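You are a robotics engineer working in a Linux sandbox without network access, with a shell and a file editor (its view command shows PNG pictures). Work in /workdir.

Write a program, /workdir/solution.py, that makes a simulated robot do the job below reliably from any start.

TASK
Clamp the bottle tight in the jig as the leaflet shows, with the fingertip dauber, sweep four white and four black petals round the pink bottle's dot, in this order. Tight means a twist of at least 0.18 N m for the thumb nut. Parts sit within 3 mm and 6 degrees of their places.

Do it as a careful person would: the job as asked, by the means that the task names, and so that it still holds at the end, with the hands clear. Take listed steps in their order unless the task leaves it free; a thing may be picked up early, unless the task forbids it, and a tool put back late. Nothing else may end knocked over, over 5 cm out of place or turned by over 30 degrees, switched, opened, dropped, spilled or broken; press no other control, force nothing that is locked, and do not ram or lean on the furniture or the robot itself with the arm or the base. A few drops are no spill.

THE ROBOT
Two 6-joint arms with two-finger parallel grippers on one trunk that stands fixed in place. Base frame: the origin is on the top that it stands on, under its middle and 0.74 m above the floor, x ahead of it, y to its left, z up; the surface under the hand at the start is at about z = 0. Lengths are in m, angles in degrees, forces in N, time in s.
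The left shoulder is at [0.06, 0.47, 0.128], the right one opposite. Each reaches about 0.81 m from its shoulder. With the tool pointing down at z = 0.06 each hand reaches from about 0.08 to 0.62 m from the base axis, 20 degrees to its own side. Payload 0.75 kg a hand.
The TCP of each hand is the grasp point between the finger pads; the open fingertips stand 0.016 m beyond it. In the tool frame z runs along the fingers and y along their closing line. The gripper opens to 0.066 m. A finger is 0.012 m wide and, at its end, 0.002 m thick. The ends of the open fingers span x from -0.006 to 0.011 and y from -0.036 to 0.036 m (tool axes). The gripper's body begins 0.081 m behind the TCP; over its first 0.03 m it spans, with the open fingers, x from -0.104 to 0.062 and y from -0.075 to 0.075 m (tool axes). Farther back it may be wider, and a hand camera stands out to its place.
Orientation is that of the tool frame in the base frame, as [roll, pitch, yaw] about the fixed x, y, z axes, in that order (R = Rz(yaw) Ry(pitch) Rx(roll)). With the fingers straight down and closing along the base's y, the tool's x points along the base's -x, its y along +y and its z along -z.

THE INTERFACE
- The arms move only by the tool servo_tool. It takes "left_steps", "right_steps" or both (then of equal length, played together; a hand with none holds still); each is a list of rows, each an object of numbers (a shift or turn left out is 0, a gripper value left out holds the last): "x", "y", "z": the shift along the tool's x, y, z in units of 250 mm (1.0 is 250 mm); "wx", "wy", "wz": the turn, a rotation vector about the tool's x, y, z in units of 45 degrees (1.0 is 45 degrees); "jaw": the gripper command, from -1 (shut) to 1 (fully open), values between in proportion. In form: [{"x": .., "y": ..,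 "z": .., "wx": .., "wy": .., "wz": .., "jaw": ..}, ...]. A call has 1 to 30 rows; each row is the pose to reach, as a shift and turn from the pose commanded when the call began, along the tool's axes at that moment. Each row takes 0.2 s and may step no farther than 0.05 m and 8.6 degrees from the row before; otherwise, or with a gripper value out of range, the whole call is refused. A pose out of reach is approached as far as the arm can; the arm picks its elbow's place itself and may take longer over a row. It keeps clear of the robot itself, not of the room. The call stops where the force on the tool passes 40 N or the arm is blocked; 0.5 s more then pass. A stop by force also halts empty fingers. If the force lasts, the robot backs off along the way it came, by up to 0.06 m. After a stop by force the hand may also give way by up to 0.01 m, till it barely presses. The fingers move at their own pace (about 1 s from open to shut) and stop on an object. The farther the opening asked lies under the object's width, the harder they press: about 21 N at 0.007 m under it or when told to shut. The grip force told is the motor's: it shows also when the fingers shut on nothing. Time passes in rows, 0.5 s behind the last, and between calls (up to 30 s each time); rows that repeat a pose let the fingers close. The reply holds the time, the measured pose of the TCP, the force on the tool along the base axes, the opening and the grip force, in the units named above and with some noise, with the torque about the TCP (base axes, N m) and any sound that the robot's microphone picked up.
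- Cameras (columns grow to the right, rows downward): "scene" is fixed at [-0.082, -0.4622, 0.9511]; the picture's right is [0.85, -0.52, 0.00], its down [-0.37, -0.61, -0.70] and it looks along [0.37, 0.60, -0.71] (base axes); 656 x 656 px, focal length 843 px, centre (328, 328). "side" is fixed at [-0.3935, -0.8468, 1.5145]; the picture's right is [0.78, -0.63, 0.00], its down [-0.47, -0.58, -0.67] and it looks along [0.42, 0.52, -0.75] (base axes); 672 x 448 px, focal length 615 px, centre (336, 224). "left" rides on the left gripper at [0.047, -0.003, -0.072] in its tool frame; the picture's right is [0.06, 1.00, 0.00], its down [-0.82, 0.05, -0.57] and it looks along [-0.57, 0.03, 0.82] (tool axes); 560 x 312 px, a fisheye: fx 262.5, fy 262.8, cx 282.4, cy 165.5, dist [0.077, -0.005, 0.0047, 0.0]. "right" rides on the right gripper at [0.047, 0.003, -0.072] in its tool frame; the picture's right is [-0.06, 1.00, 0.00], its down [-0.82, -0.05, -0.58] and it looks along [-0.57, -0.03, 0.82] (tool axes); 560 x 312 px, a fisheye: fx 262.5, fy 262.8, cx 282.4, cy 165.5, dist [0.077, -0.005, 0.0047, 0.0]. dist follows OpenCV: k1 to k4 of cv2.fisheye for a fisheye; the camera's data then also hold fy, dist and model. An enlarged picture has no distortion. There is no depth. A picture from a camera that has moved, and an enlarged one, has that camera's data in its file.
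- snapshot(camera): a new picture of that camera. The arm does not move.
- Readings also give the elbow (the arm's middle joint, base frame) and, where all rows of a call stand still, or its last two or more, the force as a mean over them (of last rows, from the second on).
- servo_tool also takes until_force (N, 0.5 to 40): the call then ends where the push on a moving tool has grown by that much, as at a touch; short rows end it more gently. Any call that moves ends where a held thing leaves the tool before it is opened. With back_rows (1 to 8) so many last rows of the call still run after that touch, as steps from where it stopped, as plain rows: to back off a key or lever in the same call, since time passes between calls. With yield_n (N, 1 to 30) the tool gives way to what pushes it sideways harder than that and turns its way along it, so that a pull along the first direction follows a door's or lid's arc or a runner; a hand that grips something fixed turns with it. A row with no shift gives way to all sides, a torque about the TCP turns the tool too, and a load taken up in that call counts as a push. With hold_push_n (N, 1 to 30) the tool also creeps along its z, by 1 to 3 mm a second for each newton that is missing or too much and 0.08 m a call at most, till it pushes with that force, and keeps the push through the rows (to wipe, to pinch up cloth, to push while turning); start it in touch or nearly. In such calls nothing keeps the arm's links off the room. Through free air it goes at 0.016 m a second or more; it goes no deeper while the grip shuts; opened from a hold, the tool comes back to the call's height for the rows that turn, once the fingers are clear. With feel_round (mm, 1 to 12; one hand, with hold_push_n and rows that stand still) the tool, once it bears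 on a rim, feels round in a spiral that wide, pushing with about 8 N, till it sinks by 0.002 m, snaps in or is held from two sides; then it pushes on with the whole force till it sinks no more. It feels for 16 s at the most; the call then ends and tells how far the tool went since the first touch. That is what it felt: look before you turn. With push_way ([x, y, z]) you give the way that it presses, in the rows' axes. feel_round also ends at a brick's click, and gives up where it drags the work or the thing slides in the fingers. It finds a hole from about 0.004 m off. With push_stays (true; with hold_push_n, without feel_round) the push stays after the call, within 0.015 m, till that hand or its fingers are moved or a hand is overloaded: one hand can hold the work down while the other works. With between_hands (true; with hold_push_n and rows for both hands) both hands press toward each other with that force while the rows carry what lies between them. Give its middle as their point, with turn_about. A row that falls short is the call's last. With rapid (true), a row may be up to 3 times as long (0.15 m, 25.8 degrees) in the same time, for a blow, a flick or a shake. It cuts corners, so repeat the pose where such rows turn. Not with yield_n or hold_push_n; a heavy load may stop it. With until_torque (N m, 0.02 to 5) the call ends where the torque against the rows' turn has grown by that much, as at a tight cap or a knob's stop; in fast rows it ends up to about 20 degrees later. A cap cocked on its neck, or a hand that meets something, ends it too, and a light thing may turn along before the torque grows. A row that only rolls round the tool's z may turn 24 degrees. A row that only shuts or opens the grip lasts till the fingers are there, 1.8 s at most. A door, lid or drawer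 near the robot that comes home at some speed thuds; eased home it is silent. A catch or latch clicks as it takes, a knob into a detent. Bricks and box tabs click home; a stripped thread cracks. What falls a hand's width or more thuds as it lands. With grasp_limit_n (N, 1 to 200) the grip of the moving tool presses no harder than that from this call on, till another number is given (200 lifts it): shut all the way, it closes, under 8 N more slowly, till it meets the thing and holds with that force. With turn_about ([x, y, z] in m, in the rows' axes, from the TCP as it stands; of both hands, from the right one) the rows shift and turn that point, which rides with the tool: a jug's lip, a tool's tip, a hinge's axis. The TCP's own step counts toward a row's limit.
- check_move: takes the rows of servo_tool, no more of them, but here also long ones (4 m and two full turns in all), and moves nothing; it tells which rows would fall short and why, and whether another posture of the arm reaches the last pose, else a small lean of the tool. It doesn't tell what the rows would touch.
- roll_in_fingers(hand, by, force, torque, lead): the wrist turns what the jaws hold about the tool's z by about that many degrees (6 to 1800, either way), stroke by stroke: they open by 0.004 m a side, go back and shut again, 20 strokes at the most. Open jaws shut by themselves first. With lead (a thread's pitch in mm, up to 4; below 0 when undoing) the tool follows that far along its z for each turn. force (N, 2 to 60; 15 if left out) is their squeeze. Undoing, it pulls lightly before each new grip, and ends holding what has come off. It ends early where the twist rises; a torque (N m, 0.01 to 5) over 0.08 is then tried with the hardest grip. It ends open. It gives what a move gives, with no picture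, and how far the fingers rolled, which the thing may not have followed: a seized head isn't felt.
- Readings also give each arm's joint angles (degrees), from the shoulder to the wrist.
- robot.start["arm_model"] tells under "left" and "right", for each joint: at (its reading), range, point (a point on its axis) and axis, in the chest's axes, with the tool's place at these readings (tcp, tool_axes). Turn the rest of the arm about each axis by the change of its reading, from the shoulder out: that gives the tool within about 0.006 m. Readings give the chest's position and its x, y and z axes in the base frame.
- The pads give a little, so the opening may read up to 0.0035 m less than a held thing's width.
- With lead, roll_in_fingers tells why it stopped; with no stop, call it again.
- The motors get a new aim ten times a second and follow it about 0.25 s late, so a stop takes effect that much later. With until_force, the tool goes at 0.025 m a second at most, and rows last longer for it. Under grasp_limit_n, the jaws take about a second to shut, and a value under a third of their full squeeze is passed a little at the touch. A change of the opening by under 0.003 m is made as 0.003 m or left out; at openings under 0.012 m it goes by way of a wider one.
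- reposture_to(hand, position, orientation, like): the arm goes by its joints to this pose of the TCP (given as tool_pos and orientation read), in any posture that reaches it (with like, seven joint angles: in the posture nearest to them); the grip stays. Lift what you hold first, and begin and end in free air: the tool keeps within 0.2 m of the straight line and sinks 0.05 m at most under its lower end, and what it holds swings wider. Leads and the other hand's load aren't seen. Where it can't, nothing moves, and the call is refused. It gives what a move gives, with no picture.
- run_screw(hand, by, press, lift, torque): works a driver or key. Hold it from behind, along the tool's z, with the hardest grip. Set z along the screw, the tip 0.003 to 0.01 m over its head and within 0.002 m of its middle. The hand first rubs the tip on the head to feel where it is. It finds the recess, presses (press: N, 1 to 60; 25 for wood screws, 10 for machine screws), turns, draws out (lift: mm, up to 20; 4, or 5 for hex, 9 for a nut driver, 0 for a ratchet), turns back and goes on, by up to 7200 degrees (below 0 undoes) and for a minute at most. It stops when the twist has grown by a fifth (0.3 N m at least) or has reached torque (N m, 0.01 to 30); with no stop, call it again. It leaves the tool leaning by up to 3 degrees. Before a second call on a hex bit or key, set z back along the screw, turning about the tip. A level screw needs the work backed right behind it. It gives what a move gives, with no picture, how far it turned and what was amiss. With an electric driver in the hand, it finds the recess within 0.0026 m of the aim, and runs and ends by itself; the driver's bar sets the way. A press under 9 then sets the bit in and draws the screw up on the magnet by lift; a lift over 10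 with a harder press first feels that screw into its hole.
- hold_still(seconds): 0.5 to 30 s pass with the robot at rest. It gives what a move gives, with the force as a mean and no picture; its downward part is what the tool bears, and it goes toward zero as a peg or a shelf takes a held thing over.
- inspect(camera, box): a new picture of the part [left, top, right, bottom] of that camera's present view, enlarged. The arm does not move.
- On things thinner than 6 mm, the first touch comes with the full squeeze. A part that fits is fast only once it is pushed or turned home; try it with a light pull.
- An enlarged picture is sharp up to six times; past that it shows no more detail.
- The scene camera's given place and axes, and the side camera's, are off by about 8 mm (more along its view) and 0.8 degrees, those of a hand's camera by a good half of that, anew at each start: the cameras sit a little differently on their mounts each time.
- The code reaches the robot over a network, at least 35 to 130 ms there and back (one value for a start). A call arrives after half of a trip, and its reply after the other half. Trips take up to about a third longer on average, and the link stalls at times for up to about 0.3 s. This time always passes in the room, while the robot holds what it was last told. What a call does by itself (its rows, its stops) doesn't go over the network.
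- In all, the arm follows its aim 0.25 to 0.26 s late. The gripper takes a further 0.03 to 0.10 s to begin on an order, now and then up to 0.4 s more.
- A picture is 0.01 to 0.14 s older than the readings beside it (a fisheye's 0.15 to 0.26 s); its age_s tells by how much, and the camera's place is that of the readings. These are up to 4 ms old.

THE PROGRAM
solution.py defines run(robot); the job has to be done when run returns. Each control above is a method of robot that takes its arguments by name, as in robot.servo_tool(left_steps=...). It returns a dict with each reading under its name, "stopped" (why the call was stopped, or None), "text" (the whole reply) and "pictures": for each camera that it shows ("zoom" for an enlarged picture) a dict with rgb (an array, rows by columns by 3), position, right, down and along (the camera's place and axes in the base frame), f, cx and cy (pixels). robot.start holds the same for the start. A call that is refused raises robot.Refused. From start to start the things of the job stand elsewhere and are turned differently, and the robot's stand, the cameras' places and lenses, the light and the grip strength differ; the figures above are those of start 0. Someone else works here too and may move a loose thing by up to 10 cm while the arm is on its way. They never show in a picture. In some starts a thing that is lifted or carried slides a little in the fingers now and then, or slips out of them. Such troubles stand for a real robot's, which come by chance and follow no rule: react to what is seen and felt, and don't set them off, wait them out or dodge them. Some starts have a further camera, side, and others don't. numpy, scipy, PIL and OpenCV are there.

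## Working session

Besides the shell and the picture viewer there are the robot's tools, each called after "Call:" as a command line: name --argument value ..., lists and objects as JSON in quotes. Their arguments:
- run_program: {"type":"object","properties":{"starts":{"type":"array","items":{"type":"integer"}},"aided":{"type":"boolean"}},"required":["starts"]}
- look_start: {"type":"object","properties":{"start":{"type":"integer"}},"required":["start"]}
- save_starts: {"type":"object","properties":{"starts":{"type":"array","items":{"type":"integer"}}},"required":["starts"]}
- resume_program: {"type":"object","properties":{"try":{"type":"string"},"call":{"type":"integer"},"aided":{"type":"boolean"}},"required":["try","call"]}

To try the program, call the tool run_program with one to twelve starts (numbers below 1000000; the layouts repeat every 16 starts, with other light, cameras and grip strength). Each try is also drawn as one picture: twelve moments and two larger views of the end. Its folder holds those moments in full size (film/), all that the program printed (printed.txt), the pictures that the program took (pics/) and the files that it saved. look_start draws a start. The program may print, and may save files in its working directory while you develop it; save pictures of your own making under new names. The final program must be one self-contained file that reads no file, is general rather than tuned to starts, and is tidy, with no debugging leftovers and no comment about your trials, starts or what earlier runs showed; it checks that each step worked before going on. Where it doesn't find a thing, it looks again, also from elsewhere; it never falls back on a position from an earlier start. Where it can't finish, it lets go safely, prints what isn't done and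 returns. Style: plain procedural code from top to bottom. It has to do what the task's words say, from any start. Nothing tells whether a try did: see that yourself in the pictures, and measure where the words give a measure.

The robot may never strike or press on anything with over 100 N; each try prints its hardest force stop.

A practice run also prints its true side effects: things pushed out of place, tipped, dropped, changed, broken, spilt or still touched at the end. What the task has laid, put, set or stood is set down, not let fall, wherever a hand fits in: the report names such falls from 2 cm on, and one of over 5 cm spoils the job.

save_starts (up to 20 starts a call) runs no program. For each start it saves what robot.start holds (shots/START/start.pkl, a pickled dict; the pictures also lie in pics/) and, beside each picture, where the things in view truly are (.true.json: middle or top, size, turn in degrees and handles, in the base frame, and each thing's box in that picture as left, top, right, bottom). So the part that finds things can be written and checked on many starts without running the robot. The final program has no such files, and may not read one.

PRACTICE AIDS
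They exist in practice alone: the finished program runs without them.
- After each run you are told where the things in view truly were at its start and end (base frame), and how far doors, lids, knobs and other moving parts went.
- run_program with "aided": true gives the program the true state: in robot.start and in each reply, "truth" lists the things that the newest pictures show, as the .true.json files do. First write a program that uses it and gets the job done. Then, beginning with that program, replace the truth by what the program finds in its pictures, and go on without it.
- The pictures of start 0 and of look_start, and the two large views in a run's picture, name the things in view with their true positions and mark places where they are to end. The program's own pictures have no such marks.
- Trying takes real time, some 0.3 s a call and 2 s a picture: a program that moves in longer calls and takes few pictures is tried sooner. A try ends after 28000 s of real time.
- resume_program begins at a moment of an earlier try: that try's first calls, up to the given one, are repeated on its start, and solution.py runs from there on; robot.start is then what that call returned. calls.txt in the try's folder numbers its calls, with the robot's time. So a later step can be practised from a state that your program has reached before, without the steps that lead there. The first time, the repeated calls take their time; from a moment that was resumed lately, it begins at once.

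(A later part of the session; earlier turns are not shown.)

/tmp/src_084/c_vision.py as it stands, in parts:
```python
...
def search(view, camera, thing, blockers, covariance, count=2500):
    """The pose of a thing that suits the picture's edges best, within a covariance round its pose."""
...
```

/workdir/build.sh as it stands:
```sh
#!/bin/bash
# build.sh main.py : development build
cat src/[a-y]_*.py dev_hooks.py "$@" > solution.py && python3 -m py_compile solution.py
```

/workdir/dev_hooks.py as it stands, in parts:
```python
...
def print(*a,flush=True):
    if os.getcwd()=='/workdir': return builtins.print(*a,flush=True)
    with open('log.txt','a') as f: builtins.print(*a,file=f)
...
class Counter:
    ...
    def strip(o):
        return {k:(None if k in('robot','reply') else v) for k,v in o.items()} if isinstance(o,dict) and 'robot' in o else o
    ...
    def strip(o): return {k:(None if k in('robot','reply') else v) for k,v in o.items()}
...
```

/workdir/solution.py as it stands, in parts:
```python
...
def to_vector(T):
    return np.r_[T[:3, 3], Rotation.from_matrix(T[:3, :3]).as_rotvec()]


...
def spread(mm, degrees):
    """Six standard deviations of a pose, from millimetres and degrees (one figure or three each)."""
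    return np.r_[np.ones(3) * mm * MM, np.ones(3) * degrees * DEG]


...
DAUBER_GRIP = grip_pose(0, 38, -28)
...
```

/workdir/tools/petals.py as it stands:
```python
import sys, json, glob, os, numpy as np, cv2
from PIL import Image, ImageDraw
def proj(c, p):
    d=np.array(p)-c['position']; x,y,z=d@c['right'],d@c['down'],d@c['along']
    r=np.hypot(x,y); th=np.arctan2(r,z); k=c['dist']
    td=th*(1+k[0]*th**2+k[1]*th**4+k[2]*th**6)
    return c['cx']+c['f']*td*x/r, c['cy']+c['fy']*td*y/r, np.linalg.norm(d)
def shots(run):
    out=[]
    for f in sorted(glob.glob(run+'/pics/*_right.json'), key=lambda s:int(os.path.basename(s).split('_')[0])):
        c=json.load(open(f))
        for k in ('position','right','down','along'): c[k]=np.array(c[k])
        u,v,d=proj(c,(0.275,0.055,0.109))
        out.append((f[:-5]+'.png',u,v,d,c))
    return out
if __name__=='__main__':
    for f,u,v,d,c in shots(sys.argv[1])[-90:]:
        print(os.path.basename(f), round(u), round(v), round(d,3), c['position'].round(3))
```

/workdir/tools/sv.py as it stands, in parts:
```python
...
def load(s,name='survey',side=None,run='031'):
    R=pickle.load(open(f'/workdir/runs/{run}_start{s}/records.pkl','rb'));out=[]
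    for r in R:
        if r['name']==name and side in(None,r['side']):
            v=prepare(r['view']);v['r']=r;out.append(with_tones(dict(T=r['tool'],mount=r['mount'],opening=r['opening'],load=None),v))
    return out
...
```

```bash
cd /workdir && python3 - <<'EOF'
import glob,re,numpy as np
for f in sorted(glob.glob('runs/0[6-8]*/log.txt')):
    paint=None;D={'white':[],'black':[]}
    for l in open(f):
        m=re.search(r'paint_petal (\w+)',l)
        if m: paint=m.group(1)
        if l.startswith('dip ') and paint: D[paint].append(float(l.strip()[5:-1].split()[2]))
    if D['black']: print(f.split('/')[1],np.round(D['white'],1),np.round(D['black'],1))
EOF
grep -l "meets nothing" runs/*/log.txt runs/*/printed.txt; ./build.sh tools/common.py
```

```text
065_start44 [2.4 2.4 2.  2.1] [ 0.4  0.2 -0.2 -2. ]
065_start45 [1.9 1.9 1.4 1. ] [-0.7 -1.5 -1.9 -1.4]
065_start46 [ 0.9 -1.1 -1.4 -1.5] [-4.6 -6.2 -6.6 -6.2]
065_start49 [1.  0.6 0.7 0.6] [-3.  -2.4 -3.3 -2.9]
065_start52 [2.2 1.8 1.4 1.2] [-2.3 -1.7 -2.3 -2.6 -2.7]
065_start53 [ 0.1 -0.3 -0.6 -0.6] [-4.7 -5.5 -4.5 -4.7]
065_start55 [0.8 0.8 0.3 0.7] [-1.7 -2.2 -2.7 -1.9]
065_start56 [ 0.1 -0.   0.4 -0.7] [-3.  -3.3 -5.2 -5. ]
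065_start57 [0.7 0.9 1.  1. ] [-2.6 -1.  -1.1 -0.9]
065_start58 [2.5 2.2 2.5 1.9] [-0.5 -0.6 -0.6 -0.9]
065_start59 [-0.2 -0.5 -0.5 -1.1] [-4.2 -4.2 -4.3 -4.6]
071_start104 [1.1 1.  0.6 0.8] [-3.  -3.  -3.5 -3.3]
071_start106 [ 0.9  0.6 -0.5 -0.3 -0. ] [-2.8 -3.2 -4.3 -2.8 -4.3]
071_start107 [-0.2 -0.8 -0.5 -1. ] [-5.3 -5.1 -4.4 -5. ]
071_start116 [2.6 2.2 1.5 1.6 1.3] [-1.  -1.8 -2.1 -2. ]
071_start159 [-0.5 -0.6 -1.  -1.2] [-3.9 -4.6 -5.1 -5.3]
071_start161 [0.9 0.8 0.4 0.1] [-4.1 -2.8 -3.9 -2.8]
071_start164 [2.8 2.  2.1 0.9] [-1.1 -1.4 -0.6 -1.2]
071_start176 [-0.1 -0.4 -1.  -1.3] [-4.7 -4.2 -4.6 -4.4]
071_start45 [1.5 1.5 2.3 1.4] [-1.3 -1.6 -1.4 -2.4]
071_start54 [1.2 0.7 2.6 0.5] [-0.7 -2.2 -2.2 -3.2]
071_start55 [1.1 1.  1.5 1. ] [-1.8 -1.9 -2.2 -2.5]
071_start60 [3.3 3.6 3.2 4.8] [-0.4  0.3 -0.4  0.3]
074_start106 [ 1.2  0.3 -1.1  0.3] [-2.6 -2.7 -1.2 -2.6]
074_start107 [-0.2 -0.6 -0.8 -1.1] [-4.9 -4.8 -4.7 -4.8]
074_start116 [2.2 1.7 1.8 1.6 1.5 1.1] [-2.4 -2.  -2.  -2.2]
074_start159 [-0.1 -0.3 -0.  -0.4] [-4.1 -4.1 -4.9 -4.6]
074_start200 [1.7 1.  0.9 0.8] [-2.3 -2.7 -2.5 -3.6]
074_start201 [-0.1 -3.  -2.8 -3.2] [-7.  -7.1 -6.8 -5.8]
074_start202 [0.8 1.2 0.8 3. ] [-1.2 -2.2 -1.2 -1.2]
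074_start203 [-0.3 -1.  -1.  -1.2] [-2.6 -5.2 -4.9 -5. ]
083_start1042 [2.2 2.1 1.9 1.6] [-0.6 -0.7 -1.1 -0.3]
083_start1178 [1.8 1.8 1.  1.3] [-2.8  1.6 -1.2 -0.3]
083_start203 [-0.6 -1.  -1.4 -1.6] [-6.3 -4.7 -4.3 -5. ]
083_start60 [3.6 3.1 2.9 2.9] [ 1.3  2.1  0.  -0.2]
runs/030_start0/log.txt
runs/041_start5/log.txt
runs/084_start1365/printed.txt
```

Call:
run_program --starts '[1365]'

```text
start 1365: the program ran to its end; ended at 1741 s after 1438 calls; force stops 0; side effects: none; picture: runs/085_start1365/film.png
truly, at the start (base frame, m): bottle saddle middle [0.105, 0.258, 0.023], turned 15.0 degrees; end stop middle [0.43, 0.485, 0.043], turned -90.0 degrees; bottle saddle middle [0.44, 0.57, 0.023], turned -126.0 degrees; end stop middle [0.43, 0.385, 0.043], turned -90.0 degrees; neck rest middle [0.283, 0.346, 0.037], turned 71.0 degrees; clamp bar middle [0.232, 0.46, 0.007], turned -83.0 degrees; pink bottle middle [0.43, 0.1, 0.04], turned 0.0 degrees; thumb nut middle [0.358, 0.274, 0.009], turned -19.0 degrees; thumb nut middle [0.234, 0.58, 0.009], turned -96.0 degrees; fingertip dauber middle [0.432, -0.125, 0.05], turned -90.0 degrees; drying rack middle [0.28, -0.285, 0.014], turned -90.0 degrees; drying rack leaflet middle [0.624, -0.335, 0.133], turned -90.0 degrees; resin palette middle [0.442, -0.235, 0.008], turned 77.0 degrees
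truly, at the end (base frame, m): bottle saddle middle [0.275, 0.005, 0.029], turned 90.0 degrees; end stop middle [0.275, -0.045, 0.045], turned -90.0 degrees; bottle saddle middle [0.275, 0.095, 0.029], turned -90.0 degrees; end stop middle [0.275, 0.264, 0.045], turned -90.0 degrees; neck rest middle [0.275, 0.2, 0.055], turned 90.0 degrees; clamp bar middle [0.275, 0.2, 0.099], turned -90.0 degrees; pink bottle middle [0.275, 0.11, 0.073], turned 0.0 degrees; thumb nut middle [0.239, 0.2, 0.115], turned -72.0 degrees; thumb nut middle [0.311, 0.2, 0.115], turned -85.0 degrees; fingertip dauber middle [0.428, -0.127, 0.05], turned -90.0 degrees; drying rack middle [0.28, -0.285, 0.014], turned -90.0 degrees; drying rack leaflet middle [0.624, -0.335, 0.133], turned -90.0 degrees; resin palette middle [0.449, -0.229, 0.008], turned 76.0 degrees
```

```bash
cd /workdir && cp /tmp/solution_084.py solution.py; awk '/find_tools/{p=1} p' runs/085_start1365/log.txt | grep "=====\|Trouble\|^dip\|   down\|allowance\|clamped\|Stopped\|^lean" | cut -c1-110 | head -130; python3 - <<'EOF'
import pickle,numpy as np,importlib.util
spec=importlib.util.spec_from_file_location('S','/workdir/solution.py'); S=importlib.util.module_from_spec(spec); spec.loader.exec_module(S)
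np.set_printoptions(precision=1,suppress=True,linewidth=200)
R=pickle.load(open('/workdir/runs/085_start1365/records.pkl','rb'))
for r in R:
    if r['name']=='pal': print(S.to_vector(S.DAUBER_GRIP@r['grip'])/S.spread(1,1), r['errors'])
EOF
```

```text
===== 20 find_tools attempt 0 call 853 t 1121.8
===== 21 paint_petal white 15.3 -5 95 attempt 0 call 863 t 1134.7
lean 9 31.8
   down [ 0.88 -1.9   2.66] [-0.87  1.9   0.57]
   down [ 1.18 -1.29  0.06] [-1.17  1.29  0.59]
   down [ 1.38 -0.98  0.18] [-1.37  0.99 -2.12]
   down [ 2.05 -0.66 -0.42] [-2.04  0.67 -3.41]
dip [ 2.05 -0.66 -0.42]
allowance [0.54 1.29 0.  ]
lean 9 58.9
   down [0.4  0.41 1.32] [-0.39 -0.4   0.04]
   down [ 0.53  0.73 -0.44] [-0.53 -0.72 -0.25]
   down [ 0.38  0.76 -0.96] [-0.37 -0.75 -1.48]
   down [ 0.32  1.41 -0.7 ] [-0.32 -1.4  -4.27]
===== 22 paint_petal white 15.3 185 85 attempt 0 call 934 t 1214.2
lean 9 33.2
   down [ 1.38 -0.21  5.12] [-1.37  0.21 -0.88]
   down [ 1.23 -0.16  3.33] [-1.21  0.17 -0.22]
   down [ 0.29 -0.63  1.74] [-0.28  0.63 -0.42]
   down [0.58 0.29 0.49] [-0.56 -0.29 -0.75]
   down [-0.38  0.32 -0.4 ] [ 0.39 -0.31 -1.12]
   down [ 0.12  1.57 -0.27] [-0.11 -1.57 -2.14]
   down [ 1.49  1.5  -0.78] [-1.48 -1.5  -3.5 ]
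dip [ 1.49  1.5  -0.78]
allowance [ 0.79  1.92 -0.  ]
lean 9 59.2
   down [0.38 0.64 1.24] [-0.38 -0.62 -0.07]
   down [ 0.46  0.55 -1.21] [-0.45 -0.53  0.45]
   down [ 1.05  1.52 -1.73] [-1.04 -1.5  -1.49]
   down [ 1.08  1.66 -1.77] [-1.07 -1.64 -3.97]
===== 23 paint_petal white 15.3 175 275 attempt 0 call 991 t 1275.1
lean 9 31.6
   down [ 0.12 -1.49  3.73] [-0.11  1.49 -0.25]
   down [ 1.   -1.73  1.86] [-0.99  1.74 -0.14]
   down [-0.12 -0.26  1.21] [ 0.13  0.27 -1.35]
   down [ 0.81 -0.46 -0.52] [-0.79  0.47 -2.28]
   down [ 1.45 -0.27 -0.18] [-1.44  0.27 -2.34]
   down [ 1.99 -0.51 -0.62] [-1.98  0.52 -3.57]
dip [ 1.99 -0.51 -0.62]
allowance [ 1.01  2.4  -0.  ]
lean 9 58.0
   down [-0.43 -0.85 -0.42] [0.44 0.86 0.82]
   down [-1.06 -0.09 -2.35] [ 1.07  0.11 -0.07]
   down [-1.13 -0.02 -2.4 ] [ 1.15  0.04 -1.95]
   down [-0.96  0.2  -2.51] [ 0.97 -0.18 -3.88]
===== 24 paint_petal white 15.3 5 -95 attempt 0 call 1046 t 1334.3
lean 9 31.4
   down [1.3  0.87 4.49] [-1.29 -0.86 -0.87]
   down [1.68 0.27 4.15] [-1.67 -0.26 -1.67]
   down [ 0.31 -0.58  1.57] [-0.3   0.59 -1.43]
   down [ 1.32 -0.16  0.6 ] [-1.31  0.17 -1.04]
   down [ 2.2  -0.38 -0.04] [-2.19  0.39 -1.37]
   down [ 2.95  0.46 -0.9 ] [-2.93 -0.45 -3.15]
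   down [ 3.29  0.32 -0.57] [-3.27 -0.32 -2.34]
   down [ 4.2   0.59 -1.07] [-4.19 -0.58 -3.51]
dip [ 4.2   0.59 -1.07]
allowance [ 1.19  2.86 -0.  ]
lean 9 55.6
   down [ 0.74 -0.9  -0.28] [-0.73  0.91  0.81]
   down [ 0.64 -0.06 -0.79] [-0.63  0.08 -1.49]
   down [ 0.58 -0.09 -0.82] [-0.57  0.1  -3.98]
===== 25 paint_petal black 13.3 -50 50 attempt 0 call 1102 t 1393.8
lean 9 31.0
   down [ 1.06 -0.81  5.44] [-1.04  0.81 -1.46]
   down [0.09 0.5  2.72] [-0.07 -0.5  -1.28]
   down [0.12 0.81 1.62] [-0.1  -0.8  -0.91]
   down [ 0.78 -0.62  1.1 ] [-0.76  0.63 -1.48]
   down [ 0.55  0.45 -2.73] [-0.54 -0.45 -0.18]
   down [-0.14  0.48 -3.91] [ 0.15 -0.48 -0.82]
   down [-0.45  0.51 -4.55] [ 0.46 -0.5  -1.37]
   down [ 0.76 -0.54 -7.51] [-0.74  0.54 -1.04]
Trouble: the dauber's tip meets nothing
===== 26 paint_petal black 13.3 -50 50 attempt 1 call 1126 t 1419.9
lean 9 30.5
   down [1.78 0.1  4.35] [-1.76 -0.1  -0.93]
   down [0.87 0.33 3.14] [-0.85 -0.33 -0.79]
   down [1.17 0.61 2.34] [-1.16 -0.6  -1.21]
   down [ 0.46  0.99 -2.22] [-0.44 -0.98  0.55]
   down [ 1.03  0.5  -4.6 ] [-1.02 -0.5   0.37]
   down [ 0.19  0.6  -5.97] [-0.17 -0.6  -0.63]
   down [ 1.2   0.99 -6.51] [-1.19 -0.99 -1.47]
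   down [ 2.13  1.74 -7.15] [-2.12 -1.74 -3.37]
dip [ 2.13  1.74 -7.15]
allowance [ 1.1   2.59 -0.  ]
lean 9 56.5
   down [-0.6   0.61  1.29] [ 0.61 -0.6  -0.13]
   down [ 0.6   0.32 -0.55] [-0.59 -0.31 -0.17]
   down [ 0.47  0.42 -0.56] [-0.46 -0.41 -2.  ]
   down [ 0.61  0.68 -1.95] [-0.6  -0.67 -2.61]
   down [ 0.6   0.78 -1.95] [-0.6  -0.77 -2.  ]
   down [ 1.05  1.51 -1.99] [-1.04 -1.49 -3.97]
===== 27 paint_petal black 13.3 130 230 attempt 0 call 1180 t 1474.1
lean 9 30.9
   down [ 0.89 -1.09  1.61] [-0.87  1.09  0.67]
   down [ 1.25 -0.23 -1.21] [-1.24  0.24  0.81]
   down [-0.04 -0.45 -4.03] [0.05 0.46 0.81]
   down [ 1.5  -0.93 -6.57] [-1.48  0.93  0.54]
   down [ 2.18 -0.12 -7.12] [-2.17  0.12 -1.46]
Trouble: the dauber's tip meets nothing
===== 28 paint_petal black 13.3 130 230 attempt 1 call 1201 t 1498.0
lean 9 30.5
   down [ 1.38 -1.03  4.45] [-1.36  1.03 -0.83]
   down [0.32 0.45 1.9 ] [-0.3  -0.44  0.55]
   down [ 0.72 -0.73 -0.59] [-0.7   0.73  0.48]
   down [ 0.92  0.53 -2.42] [-0.91 -0.53 -0.17]
   down [ 1.41 -0.32 -3.57] [-1.39  0.32 -0.86]
   down [ 1.3  -0.24 -4.63] [-1.29  0.24 -0.94]
   down [ 1.1  -0.42 -5.9 ] [-1.09  0.42 -0.74]
   down [ 1.69  0.55 -6.04] [-1.67 -0.55 -1.87]
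   down [ 2.03  0.77 -6.45] [-2.01 -0.77 -3.6 ]
dip [ 2.03  0.77 -6.45]
allowance [ 1.1   2.66 -0.  ]
lean 9 56.1
   down [0.83 0.81 0.86] [-0.83 -0.8   0.05]
   down [-0.66  0.14 -0.97] [ 0.67 -0.13 -0.18]
   down [ 0.16  0.92 -2.32] [-0.16 -0.91 -0.65]
   down [-0.09  0.18 -2.52] [ 0.1  -0.17 -1.81]
   down [-0.1   0.29 -2.52] [ 0.11 -0.27 -4.  ]
===== 29 paint_petal black 13.3 140 40 attempt 0 call 1256 t 1552.6
lean 9 29.9
   down [0.4  0.4  4.17] [-0.38 -0.4  -0.59]
   down [-0.12  0.17  2.37] [ 0.14 -0.17 -0.21]
   down [1.15 0.03 1.11] [-1.13 -0.02 -0.75]
   down [ 0.42 -0.09 -0.47] [-0.4   0.1  -0.43]
   down [ 1.61 -0.95 -1.9 ] [-1.59  0.95 -0.57]
   down [ 1.26 -1.01 -3.39] [-1.25  1.01 -0.52]
   down [ 1.04 -0.69 -5.59] [-1.03  0.69  0.19]
   down [ 3.    0.64 -5.42] [-2.98 -0.63 -2.18]
   down [ 3.44  0.68 -5.62] [-3.42 -0.67 -3.8 ]
dip [ 3.44  0.68 -5.62]
[-4.3  0.2 -0.3 -0.   0.6 -0.1] [ 1.2  0.1 -0.6 -1.5  0.7 -1.   0.   0.   0.1  0.3  7.1  9.3  0.6]
[-4.8  0.3 -0.6  0.1  1.2 -0.1] [ 1.2  0.1 -0.2 -1.5  0.7 -1.   0.  -0.   0.2  0.3  7.5  9.3  0.7]
[-3.7  0.3 -0.6  0.  -0.2 -0.1] [ 1.2  0.1 -0.  -1.5  0.6 -1.   0.  -0.1  0.2  0.4  7.6  9.3  0.7]
[-3.6  0.3 -2.4  0.1 -0.4 -0.1] [ 1.2  0.   0.2 -1.5  0.6 -1.   0.  -0.1  0.3  0.4  7.8  9.3  0.8]
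[-2.9  0.  -4.4 -0.2 -1.5 -0.1] [ 1.2  0.1  0.3 -1.5  0.6 -1.   0.  -0.1  0.3  0.4  7.9  9.3  0.9]
[-2.3 -0.1 -4.6 -0.3 -2.1 -0. ] [ 1.2  0.1  0.3 -1.5  0.6 -1.   0.  -0.1  0.3  0.4  7.9  9.3  0.9]
[-2.5  0.  -4.6 -0.3 -1.8 -0.1] [ 1.2  0.1  0.4 -1.5  0.5 -1.   0.  -0.1  0.3  0.4  8.   9.3  0.9]
[-2.1  0.  -4.4 -0.3 -2.1 -0.1] [ 1.2  0.1  0.4 -1.5  0.5 -1.   0.  -0.1  0.3  0.4  8.   9.3  0.9]
[-2.4 -0.1 -5.9 -0.4 -2.4 -0. ] [ 1.2  0.   0.5 -1.5  0.5 -1.   0.  -0.2  0.3  0.4  8.   9.3  1. ]
[-1.8 -0.2 -8.5 -0.4 -3.  -0. ] [ 1.2  0.1  0.6 -1.5  0.5 -1.   0.  -0.2  0.4  0.4  8.1  9.3  1. ]
[-0.1 -0.2 -6.8 -0.5 -4.4 -0. ] [ 1.2  0.1  0.6 -1.5  0.5 -1.   0.  -0.2  0.4  0.4  8.1  9.3  1. ]
[ 0.6 -0.4 -6.5 -0.6 -4.8 -0. ] [ 1.2  0.1  0.5 -1.5  0.5 -1.   0.  -0.2  0.3  0.4  8.1  9.1  0.9]
```

```bash
cd /workdir && python3 - <<'EOF'
import glob,re,numpy as np,collections
V=collections.defaultdict(list)
def nums(s): return [float(x) for x in re.findall(r'-?\d+\.?\d*(?:e-?\d+)?',s)]
logs=[f for f in sorted(glob.glob('runs/0*/log.txt')) if f.split('/')[1][:3] in('065','071','074','083','085')]
for f in logs:
    n=f.split('/')[1]; step='';prev=''
    for l in open(f):
        l=l.rstrip('\n')
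        if l.startswith('====='): step=l.split()[2]; paint='white' if 'white' in l else 'black'
        if l.startswith('  r ') and prev.startswith('   down'): V['bottle touch z'].append((nums(prev)[2],n))
        if l.startswith('  r '):
            x=nums(l);V['sweep r '+paint].append((x[0],n));V['sweep lead'].append((np.linalg.norm(x[-3:]),n))
        if l.startswith('tip ') and 'angle' not in l:
            x=nums(l);V['tip light '+paint].append((x[0],n));V['tip yellow '+paint].append((x[1],n))
        if l.startswith('petal change'):
            x=nums(l);V['change '+paint].append((x[1] if paint=='white' else x[0],n))
        if l.startswith('    paints') and '(' in l: V['paints'].append((nums(l)[0],n))
        if l.startswith('dot by'): V['dot dark'].append((nums(l)[-1],n))
        if l.startswith('closed'): V['closed '+step].append((nums(l)[0],n))
        m=re.match(r"(.*) match ([\d.]+) of (\d+)",l)
        if m: V['match %s in %s'%(m.group(1),step)].append((float(m.group(2)),n))
        if l.startswith('SEATED'):
            x=nums(l);k=l.split('[')[0]
            V[k+'xy'].append((np.hypot(*x[:2]),n));V[k+'z'].append((x[2],n));V[k+'deg'].append((np.linalg.norm(x[3:6]),n))
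        if l.startswith('SLIDE'): V['slide'].append((nums(l)[0],n))
        if l.startswith('twists'): V['twist'].append((np.convolve(nums(l),[.5,.5]).max(),n))
        prev=l
print(len(logs))
for k in sorted(V):
    a=np.array([v for v,_ in V[k]]);per=collections.defaultdict(list)
    for v,n in V[k]: per[n].append(v)
    med=sorted((np.median(v),n) for n,v in per.items())
    print('%-52s n=%4d min %.2f p5 %.2f med %.2f p95 %.2f max %.2f | per-try medians %.2f..%.2f'%(k,len(a),*np.percentile(a,[0,5,50,95,100]),med[0][0],med[-1][0]))
EOF
```

```text
37
SEATED clamp bar deg                                 n=  36 min 0.11 p5 0.15 med 0.40 p95 0.88 max 3.53 | per-try medians 0.11..3.53
SEATED clamp bar xy                                  n=  36 min 0.07 p5 0.08 med 0.55 p95 1.09 max 1.20 | per-try medians 0.07..1.20
SEATED clamp bar z                                   n=  36 min -0.39 p5 0.07 med 0.66 p95 1.15 max 1.73 | per-try medians -0.39..1.73
SEATED end stop deg                                  n=  77 min 0.13 p5 0.28 med 0.49 p95 1.30 max 3.03 | per-try medians 0.28..1.35
SEATED end stop xy                                   n=  77 min 0.06 p5 0.14 med 0.48 p95 1.16 max 2.77 | per-try medians 0.15..1.47
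SEATED end stop z                                    n=  77 min -2.62 p5 -0.17 med 1.10 p95 2.68 max 5.01 | per-try medians -1.20..2.92
SEATED neck rest deg                                 n=  37 min 0.11 p5 0.12 med 0.33 p95 0.73 max 0.83 | per-try medians 0.11..0.83
SEATED neck rest xy                                  n=  37 min 0.37 p5 0.40 med 0.89 p95 1.39 max 1.90 | per-try medians 0.37..1.90
SEATED neck rest z                                   n=  37 min -1.01 p5 -0.66 med 0.13 p95 0.60 max 0.71 | per-try medians -1.01..0.71
SEATED saddle deg                                    n=  74 min 0.12 p5 0.17 med 0.40 p95 0.73 max 1.07 | per-try medians 0.23..0.64
SEATED saddle xy                                     n=  74 min 0.06 p5 0.16 med 0.52 p95 1.07 max 1.34 | per-try medians 0.29..0.92
SEATED saddle z                                      n=  74 min -1.17 p5 -0.91 med 0.01 p95 1.77 max 2.60 | per-try medians -0.96..1.28
SEATED thumb nut deg                                 n=  74 min 0.01 p5 0.04 med 0.17 p95 0.37 max 6.45 | per-try medians 0.08..0.31
SEATED thumb nut xy                                  n=  74 min 0.14 p5 0.27 med 0.78 p95 2.10 max 2.59 | per-try medians 0.32..1.80
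SEATED thumb nut z                                   n=  74 min -3.37 p5 -1.62 med 0.32 p95 3.27 max 4.22 | per-try medians -1.12..3.02
bottle touch z                                       n= 294 min -4.17 p5 -2.51 med -0.55 p95 0.52 max 1.94 | per-try medians -3.09..0.00
change black                                         n= 146 min -0.59 p5 -0.49 med -0.36 p95 -0.23 max -0.01 | per-try medians -0.43..-0.31
change white                                         n= 147 min -0.23 p5 -0.16 med -0.13 p95 -0.07 max 0.00 | per-try medians -0.17..-0.11
closed fit_bottle                                    n=  68 min 41.60 p5 41.80 med 50.00 p95 51.30 max 51.80 | per-try medians 41.80..51.80
closed fit_part                                      n= 302 min 10.80 p5 10.80 med 11.00 p95 27.00 max 27.70 | per-try medians 10.80..19.10
closed paint_petal                                   n=  42 min 14.40 p5 14.60 med 14.70 p95 14.80 max 14.80 | per-try medians 14.40..14.80
closed put_dauber_back                               n=   1 min 14.60 p5 14.60 med 14.60 p95 14.60 max 14.60 | per-try medians 14.60..14.60
dot dark                                             n=  36 min 0.30 p5 0.32 med 0.34 p95 0.35 max 0.35 | per-try medians 0.30..0.35
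match bottle in fit_bottle                           n= 140 min 0.95 p5 0.97 med 0.99 p95 1.00 max 1.00 | per-try medians 0.97..1.00
match bottle in paint_petal                          n= 294 min 0.95 p5 0.96 med 0.98 p95 1.00 max 1.00 | per-try medians 0.96..1.00
match clamp bar in fit_part                          n= 116 min 0.05 p5 0.90 med 0.99 p95 1.00 max 1.00 | per-try medians 0.91..1.00
match dauber in paint_petal                          n=  90 min 0.83 p5 0.87 med 0.94 p95 0.99 max 1.00 | per-try medians 0.88..0.97
match dauber in put_dauber_back                      n=  39 min 0.82 p5 0.87 med 0.93 p95 0.98 max 1.00 | per-try medians 0.82..1.00
match dauber's block in paint_petal                  n= 104 min 0.86 p5 0.90 med 0.95 p95 0.99 max 1.00 | per-try medians 0.89..0.98
match dauber's block in put_dauber_back              n= 150 min 0.84 p5 0.88 med 0.94 p95 0.97 max 1.00 | per-try medians 0.88..0.98
match end stop in fit_part                           n= 231 min 0.73 p5 0.82 med 0.93 p95 1.00 max 1.00 | per-try medians 0.84..0.98
match jig in calibrate_on_jig                        n= 518 min 0.87 p5 0.93 med 0.97 p95 1.00 max 1.00 | per-try medians 0.96..0.98
match jig in fasten                                  n= 186 min 0.67 p5 0.81 med 0.95 p95 1.00 max 1.00 | per-try medians 0.88..1.00
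match jig in find_loose                              n=  10 min 0.00 p5 0.00 med 0.92 p95 0.98 max 0.99 | per-try medians 0.92..0.92
match jig in find_tools                              n= 180 min 0.67 p5 0.86 med 0.99 p95 1.00 max 1.00 | per-try medians 0.96..1.00
match jig in fit_bottle                              n= 416 min 0.00 p5 0.79 med 0.92 p95 0.99 max 1.00 | per-try medians 0.88..0.97
match jig in fit_part                                n=1428 min 0.59 p5 0.86 med 0.97 p95 1.00 max 1.00 | per-try medians 0.93..0.98
match jig in look_round                              n= 555 min 0.69 p5 0.88 med 0.98 p95 1.00 max 1.00 | per-try medians 0.96..1.00
match jig in paint_petal                             n=1230 min 0.00 p5 0.00 med 0.89 p95 0.98 max 1.00 | per-try medians 0.81..0.96
match jig in put_dauber_back                         n=  42 min 0.79 p5 0.87 med 0.97 p95 1.00 max 1.00 | per-try medians 0.81..0.99
match load in fit_bottle                             n= 180 min 0.69 p5 0.91 med 0.97 p95 0.99 max 1.00 | per-try medians 0.93..0.99
match load in fit_part                               n=1648 min 0.67 p5 0.86 med 0.96 p95 1.00 max 1.00 | per-try medians 0.92..0.98
match load in paint_petal                            n=2511 min 0.86 p5 0.90 med 0.95 p95 0.98 max 1.00 | per-try medians 0.90..0.97
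match load in put_dauber_back                        n= 112 min 0.75 p5 0.89 med 0.97 p95 0.99 max 1.00 | per-try medians 0.89..0.99
match neck rest in fit_part                          n= 111 min 0.89 p5 0.91 med 0.97 p95 0.99 max 1.00 | per-try medians 0.91..1.00
match saddle in fit_part                             n= 245 min 0.52 p5 0.69 med 0.97 p95 1.00 max 1.00 | per-try medians 0.69..1.00
match thumb nut in fasten                            n= 730 min 0.60 p5 0.80 med 0.92 p95 0.98 max 1.00 | per-try medians 0.85..0.97
match thumb nut in fit_part                          n= 228 min 0.01 p5 0.80 med 0.92 p95 1.00 max 1.00 | per-try medians 0.85..0.97
paints                                               n= 333 min 0.07 p5 0.08 med 0.10 p95 0.14 max 0.15 | per-try medians 0.07..0.11
slide                                                n= 294 min -3.83 p5 -2.48 med -0.67 p95 0.73 max 1.49 | per-try medians -2.34..0.95
sweep lead                                           n=3672 min 0.49 p5 2.73 med 5.90 p95 11.74 max 18.44 | per-try medians 4.88..7.03
sweep r black                                        n=1701 min 11.10 p5 12.50 med 13.50 p95 14.70 max 16.90 | per-try medians 13.20..13.80
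sweep r white                                        n=1971 min 12.70 p5 14.40 med 15.50 p95 17.00 max 19.00 | per-try medians 15.20..15.80
tip light black                                      n= 146 min -0.95 p5 -0.93 med -0.88 p95 -0.83 max -0.82 | per-try medians -0.94..-0.83
tip light white                                      n= 148 min 0.01 p5 0.03 med 0.08 p95 0.14 max 0.15 | per-try medians 0.02..0.15
tip yellow black                                     n= 146 min -0.15 p5 -0.13 med -0.11 p95 -0.08 max -0.08 | per-try medians -0.13..-0.08
tip yellow white                                     n= 148 min -0.23 p5 -0.22 med -0.19 p95 -0.17 max -0.16 | per-try medians -0.22..-0.17
twist                                                n= 108 min 0.32 p5 0.32 med 0.39 p95 0.48 max 0.53 | per-try medians 0.33..0.46
```

```bash
cd /workdir && python3 tools/petals.py runs/084_start1229 | tail -14; grep -n "snapshot\|hold_still" runs/084_start1229/calls.txt | tail -16 | cut -d: -f2 | tr '\n' ';'; echo; grep -n "hold_still" runs/084_start1229/calls.txt runs/084_start1212/calls.txt runs/084_start1263/calls.txt
```

```text
1342_right.png 340 55 0.189 [ 0.266 -0.07   0.25 ]
1344_right.png 632 129 0.256 [ 0.364 -0.182  0.146]
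1345_right.png 632 129 0.256 [ 0.364 -0.182  0.146]
1348_right.png 623 120 0.26 [ 0.362 -0.185  0.156]
1350_right.png 631 121 0.259 [ 0.365 -0.184  0.154]
1352_right.png 639 22 0.555 [ 0.411 -0.438  0.326]
1354_right.png 642 39 0.486 [ 0.39  -0.374  0.308]
1356_right.png 570 124 0.429 [ 0.386 -0.294  0.333]
1358_right.png 496 133 0.351 [ 0.321 -0.23   0.309]
1360_right.png 423 204 0.318 [ 0.292 -0.169  0.334]
1362_right.png 610 163 0.261 [ 0.347 -0.194  0.136]
1363_right.png 610 163 0.261 [ 0.347 -0.195  0.136]
1376_right.png 642 161 0.256 [ 0.364 -0.184  0.129]
1441_right.png 555 149 0.293 [ 0.31  -0.231  0.165]
1255 1522.0 s snapshot;1284 1548.8 s snapshot;1286 1552.7 s snapshot;1287 1553.2 s snapshot;1288 1555.4 s hold_still;1290 1557.0 s snapshot;1292 1558.8 s snapshot;1294 1563.4 s snapshot;1296 1566.5 s snapshot;1298 1568.4 s snapshot;1300 1570.3 s snapshot;1302 1573.5 s snapshot;1304 1578.1 s snapshot;1305 1579.0 s snapshot;1318 1589.0 s snapshot;1382 1641.9 s snapshot;
runs/084_start1229/calls.txt:1288:1288 1555.4 s hold_still
runs/084_start1212/calls.txt:277:277 424.8 s hold_still
runs/084_start1263/calls.txt:258:258 387.4 s hold_still
```

```bash
cd /workdir; md5sum solution.py; ls src; grep -n "def touch_down" -A45 src/j_paint.py; grep -n "def find_paints" -A60 src/g_survey.py
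```

```text
bdc0c619d1d2a244557638a9b48f6d23  solution.py
a_geom.py
b_shapes.py
c_vision.py
d_arm.py
e_plan.py
f_look.py
g_find.py
g_survey.py
h_handle.py
i_nuts.py
j_paint.py
k_main.py
138:def touch_down(arm, point, doubt):
139-    """Sets the tip's middle lightly down on a point whose height is known within doubt.
140-
141-    Returns the lead that the command has in free air.
142-    """
143-    lean = min(9, (arm["angles"][4] - 15) / 1.6)      # leaning straightens the wrist, which must stay bent
144-    above = facing(arm, point) @ shift(0.008, 0, doubt + 0.013) @ turn("y", lean)
145-    debug("lean", lean, arm["angles"][4])
146-    settle(arm, above, (3, 3, 2), 1.5, point=arm["grip"] @ BALL)
147-    arm["aim"] = hand_pose(arm) @ arm["grip"] @ BALL
148-    leads = [creep(arm, arm["aim"][:3, 3] - 0.004 * above[:3, 0], 2.0) for _ in range(2)][1:]
149-    for height in (6, 4, 2, 0):
150-        lead = np.r_[np.mean(leads[-2:], 0)[:2], np.mean(leads, 0)[2]]
151-        leads.append(creep(arm, point + lead + [0, 0, doubt + height * MM]))
152-    debug("leads", np.array(leads)[:, 2] / MM)
153-    lead, stalled = np.mean(leads[-4:], 0), False
154-    while ball(arm)[2] > point[2] - doubt - 2 * MM:
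155-        height = ball(arm)[2]
156-        creep(arm, np.r_[point[:2], height - (2 if stalled else 1) * TOUCH] + lead)
157-        debug("   down", (ball(arm) - point) / MM, (arm["aim"][:3, 3] - ball(arm) - lead) / MM)
158-        if stalled and height - ball(arm)[2] < 0.8 * MM:
159-            return lead
160-        stalled = height - ball(arm)[2] < 0.8 * MM
161-    raise Failed("the dauber's tip meets nothing")
162-
163-
164-def sweep(arm, dot, radius, start, end):
165-    """Sweeps one petal, an arc round the dot. The arm is soft sideways: its command must run ahead by what it gives.
166-
167-    Returns how much higher than reckoned the tip met the bottle.
168-    """
169-    def arc(angle):
170-        place = radius * np.cos(angle * DEG), radius * np.sin(angle * DEG)
171-        point = round_dot(dot, *place, 6 * MM)
172-        return point, unit(point - round_dot(dot, *place))
173-
174-    point, normal = arc(start)
175-    lead, axes = touch_down(arm, point, 3 * MM), facing(arm, point)[:3, :3]
176-    met = sunk = (ball(arm) - point) @ normal / normal[2]
177-    stride, angle, extra = np.sign(end - start) * 2.2 * MM / radius / DEG, start, np.zeros(3)
178-    for _ in range(40):
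179-        if (end - angle) / stride < 0.3:
180-            glide(arm, shift(z=0.03) @ hand_pose(arm), 15)
181-            return met
182-        point, normal = arc(angle + stride)
183-        way = arc(angle + 1.4 * stride)[0] - ball(arm)
203:def find_paints(views, middle, reach):
204-    """The palette's big white and big black blob of paint within reach of a place, or None."""
205-    x, y = np.meshgrid(*[np.arange(-reach, reach, MM) + centre for centre in middle[:2]])
206-    cells, peaks = np.stack([x, y, np.full_like(x, 12 * MM)], -1), []
207-    for colour, radius in ((WHITE, 9.5), (BLACK, 7)):
208-        seen = share(views, [of_colour(view, colour) for view in views], cells)
209-        round_spot = standing_out(seen, 0.6 * radius, 1.2 * radius)
210-        tops = (round_spot == cv2.dilate(round_spot, np.ones((11, 11)))) & (round_spot > 0.12)
211-        peaks.append(list(zip(round_spot[tops], cells[tops])))
212-    pairs = [(white * black, {"white": a, "black": b}) for (white, a), (black, b) in product(*peaks)
213-             if 0.044 < np.linalg.norm(a - b) < 0.058 and white * black > 0.07]
214-    debug("    paints", [(round(float(v), 3), p["white"][:2] / MM, p["black"][:2] / MM) for v, p in sorted(pairs, key=lambda pair: -pair[0])[:3]])
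215-    return max(pairs, key=lambda pair: pair[0])[1] if pairs else None
216-
217-
218-def find_loose(arm, room, fan, needed, views=(), upset=False):
219-    """Finds anew the needed parts that are not in the jig; where some are missing, looks from other places too.
220-
221-    After an upset, parts may have fallen over, also on the jig's plate. Returns the views.
222-    """
223-    kept = [part for part in room["parts"] if part is arm["load"] or not any(part["kind"] is sort for sort, _ in needed)
224-            or (covers(room["jig"], part["pose"][:3, 3], 0) and not has_fallen(part))]
225-    views = list(views)
226-    for aside in (0, 10):
227-        if aside or not views:
228-            views += look_round(arm, room, fan, aside)
229-        room["parts"], missing = list(kept), 0
230-        for sort, count in needed:
231-            count -= sum(part["kind"] is sort for part in kept)
232-            any_posture = upset and bool(sort["holds"])
233-            found = find_parts(arm, room, views, sort, count, any_posture, any_posture and aside > 0) if count else []
234-            room["parts"] += found
235-            missing += count - len(found)
236-        if not missing:
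237-            break
238-    return views
239-
240-
241-def loose(room, sort):
242-    """The parts of a sort that are not yet fitted."""
243-    parts = [part for part in room["parts"] if part["kind"] is sort and not part.get("fitted")]
244-    if not parts:
245-        raise Failed("the %s is not found" % sort["name"])
246-    return parts
247-
248-
249-def forget(room, part):
250-    room["parts"] = [other for other in room["parts"] if other is not part]
```

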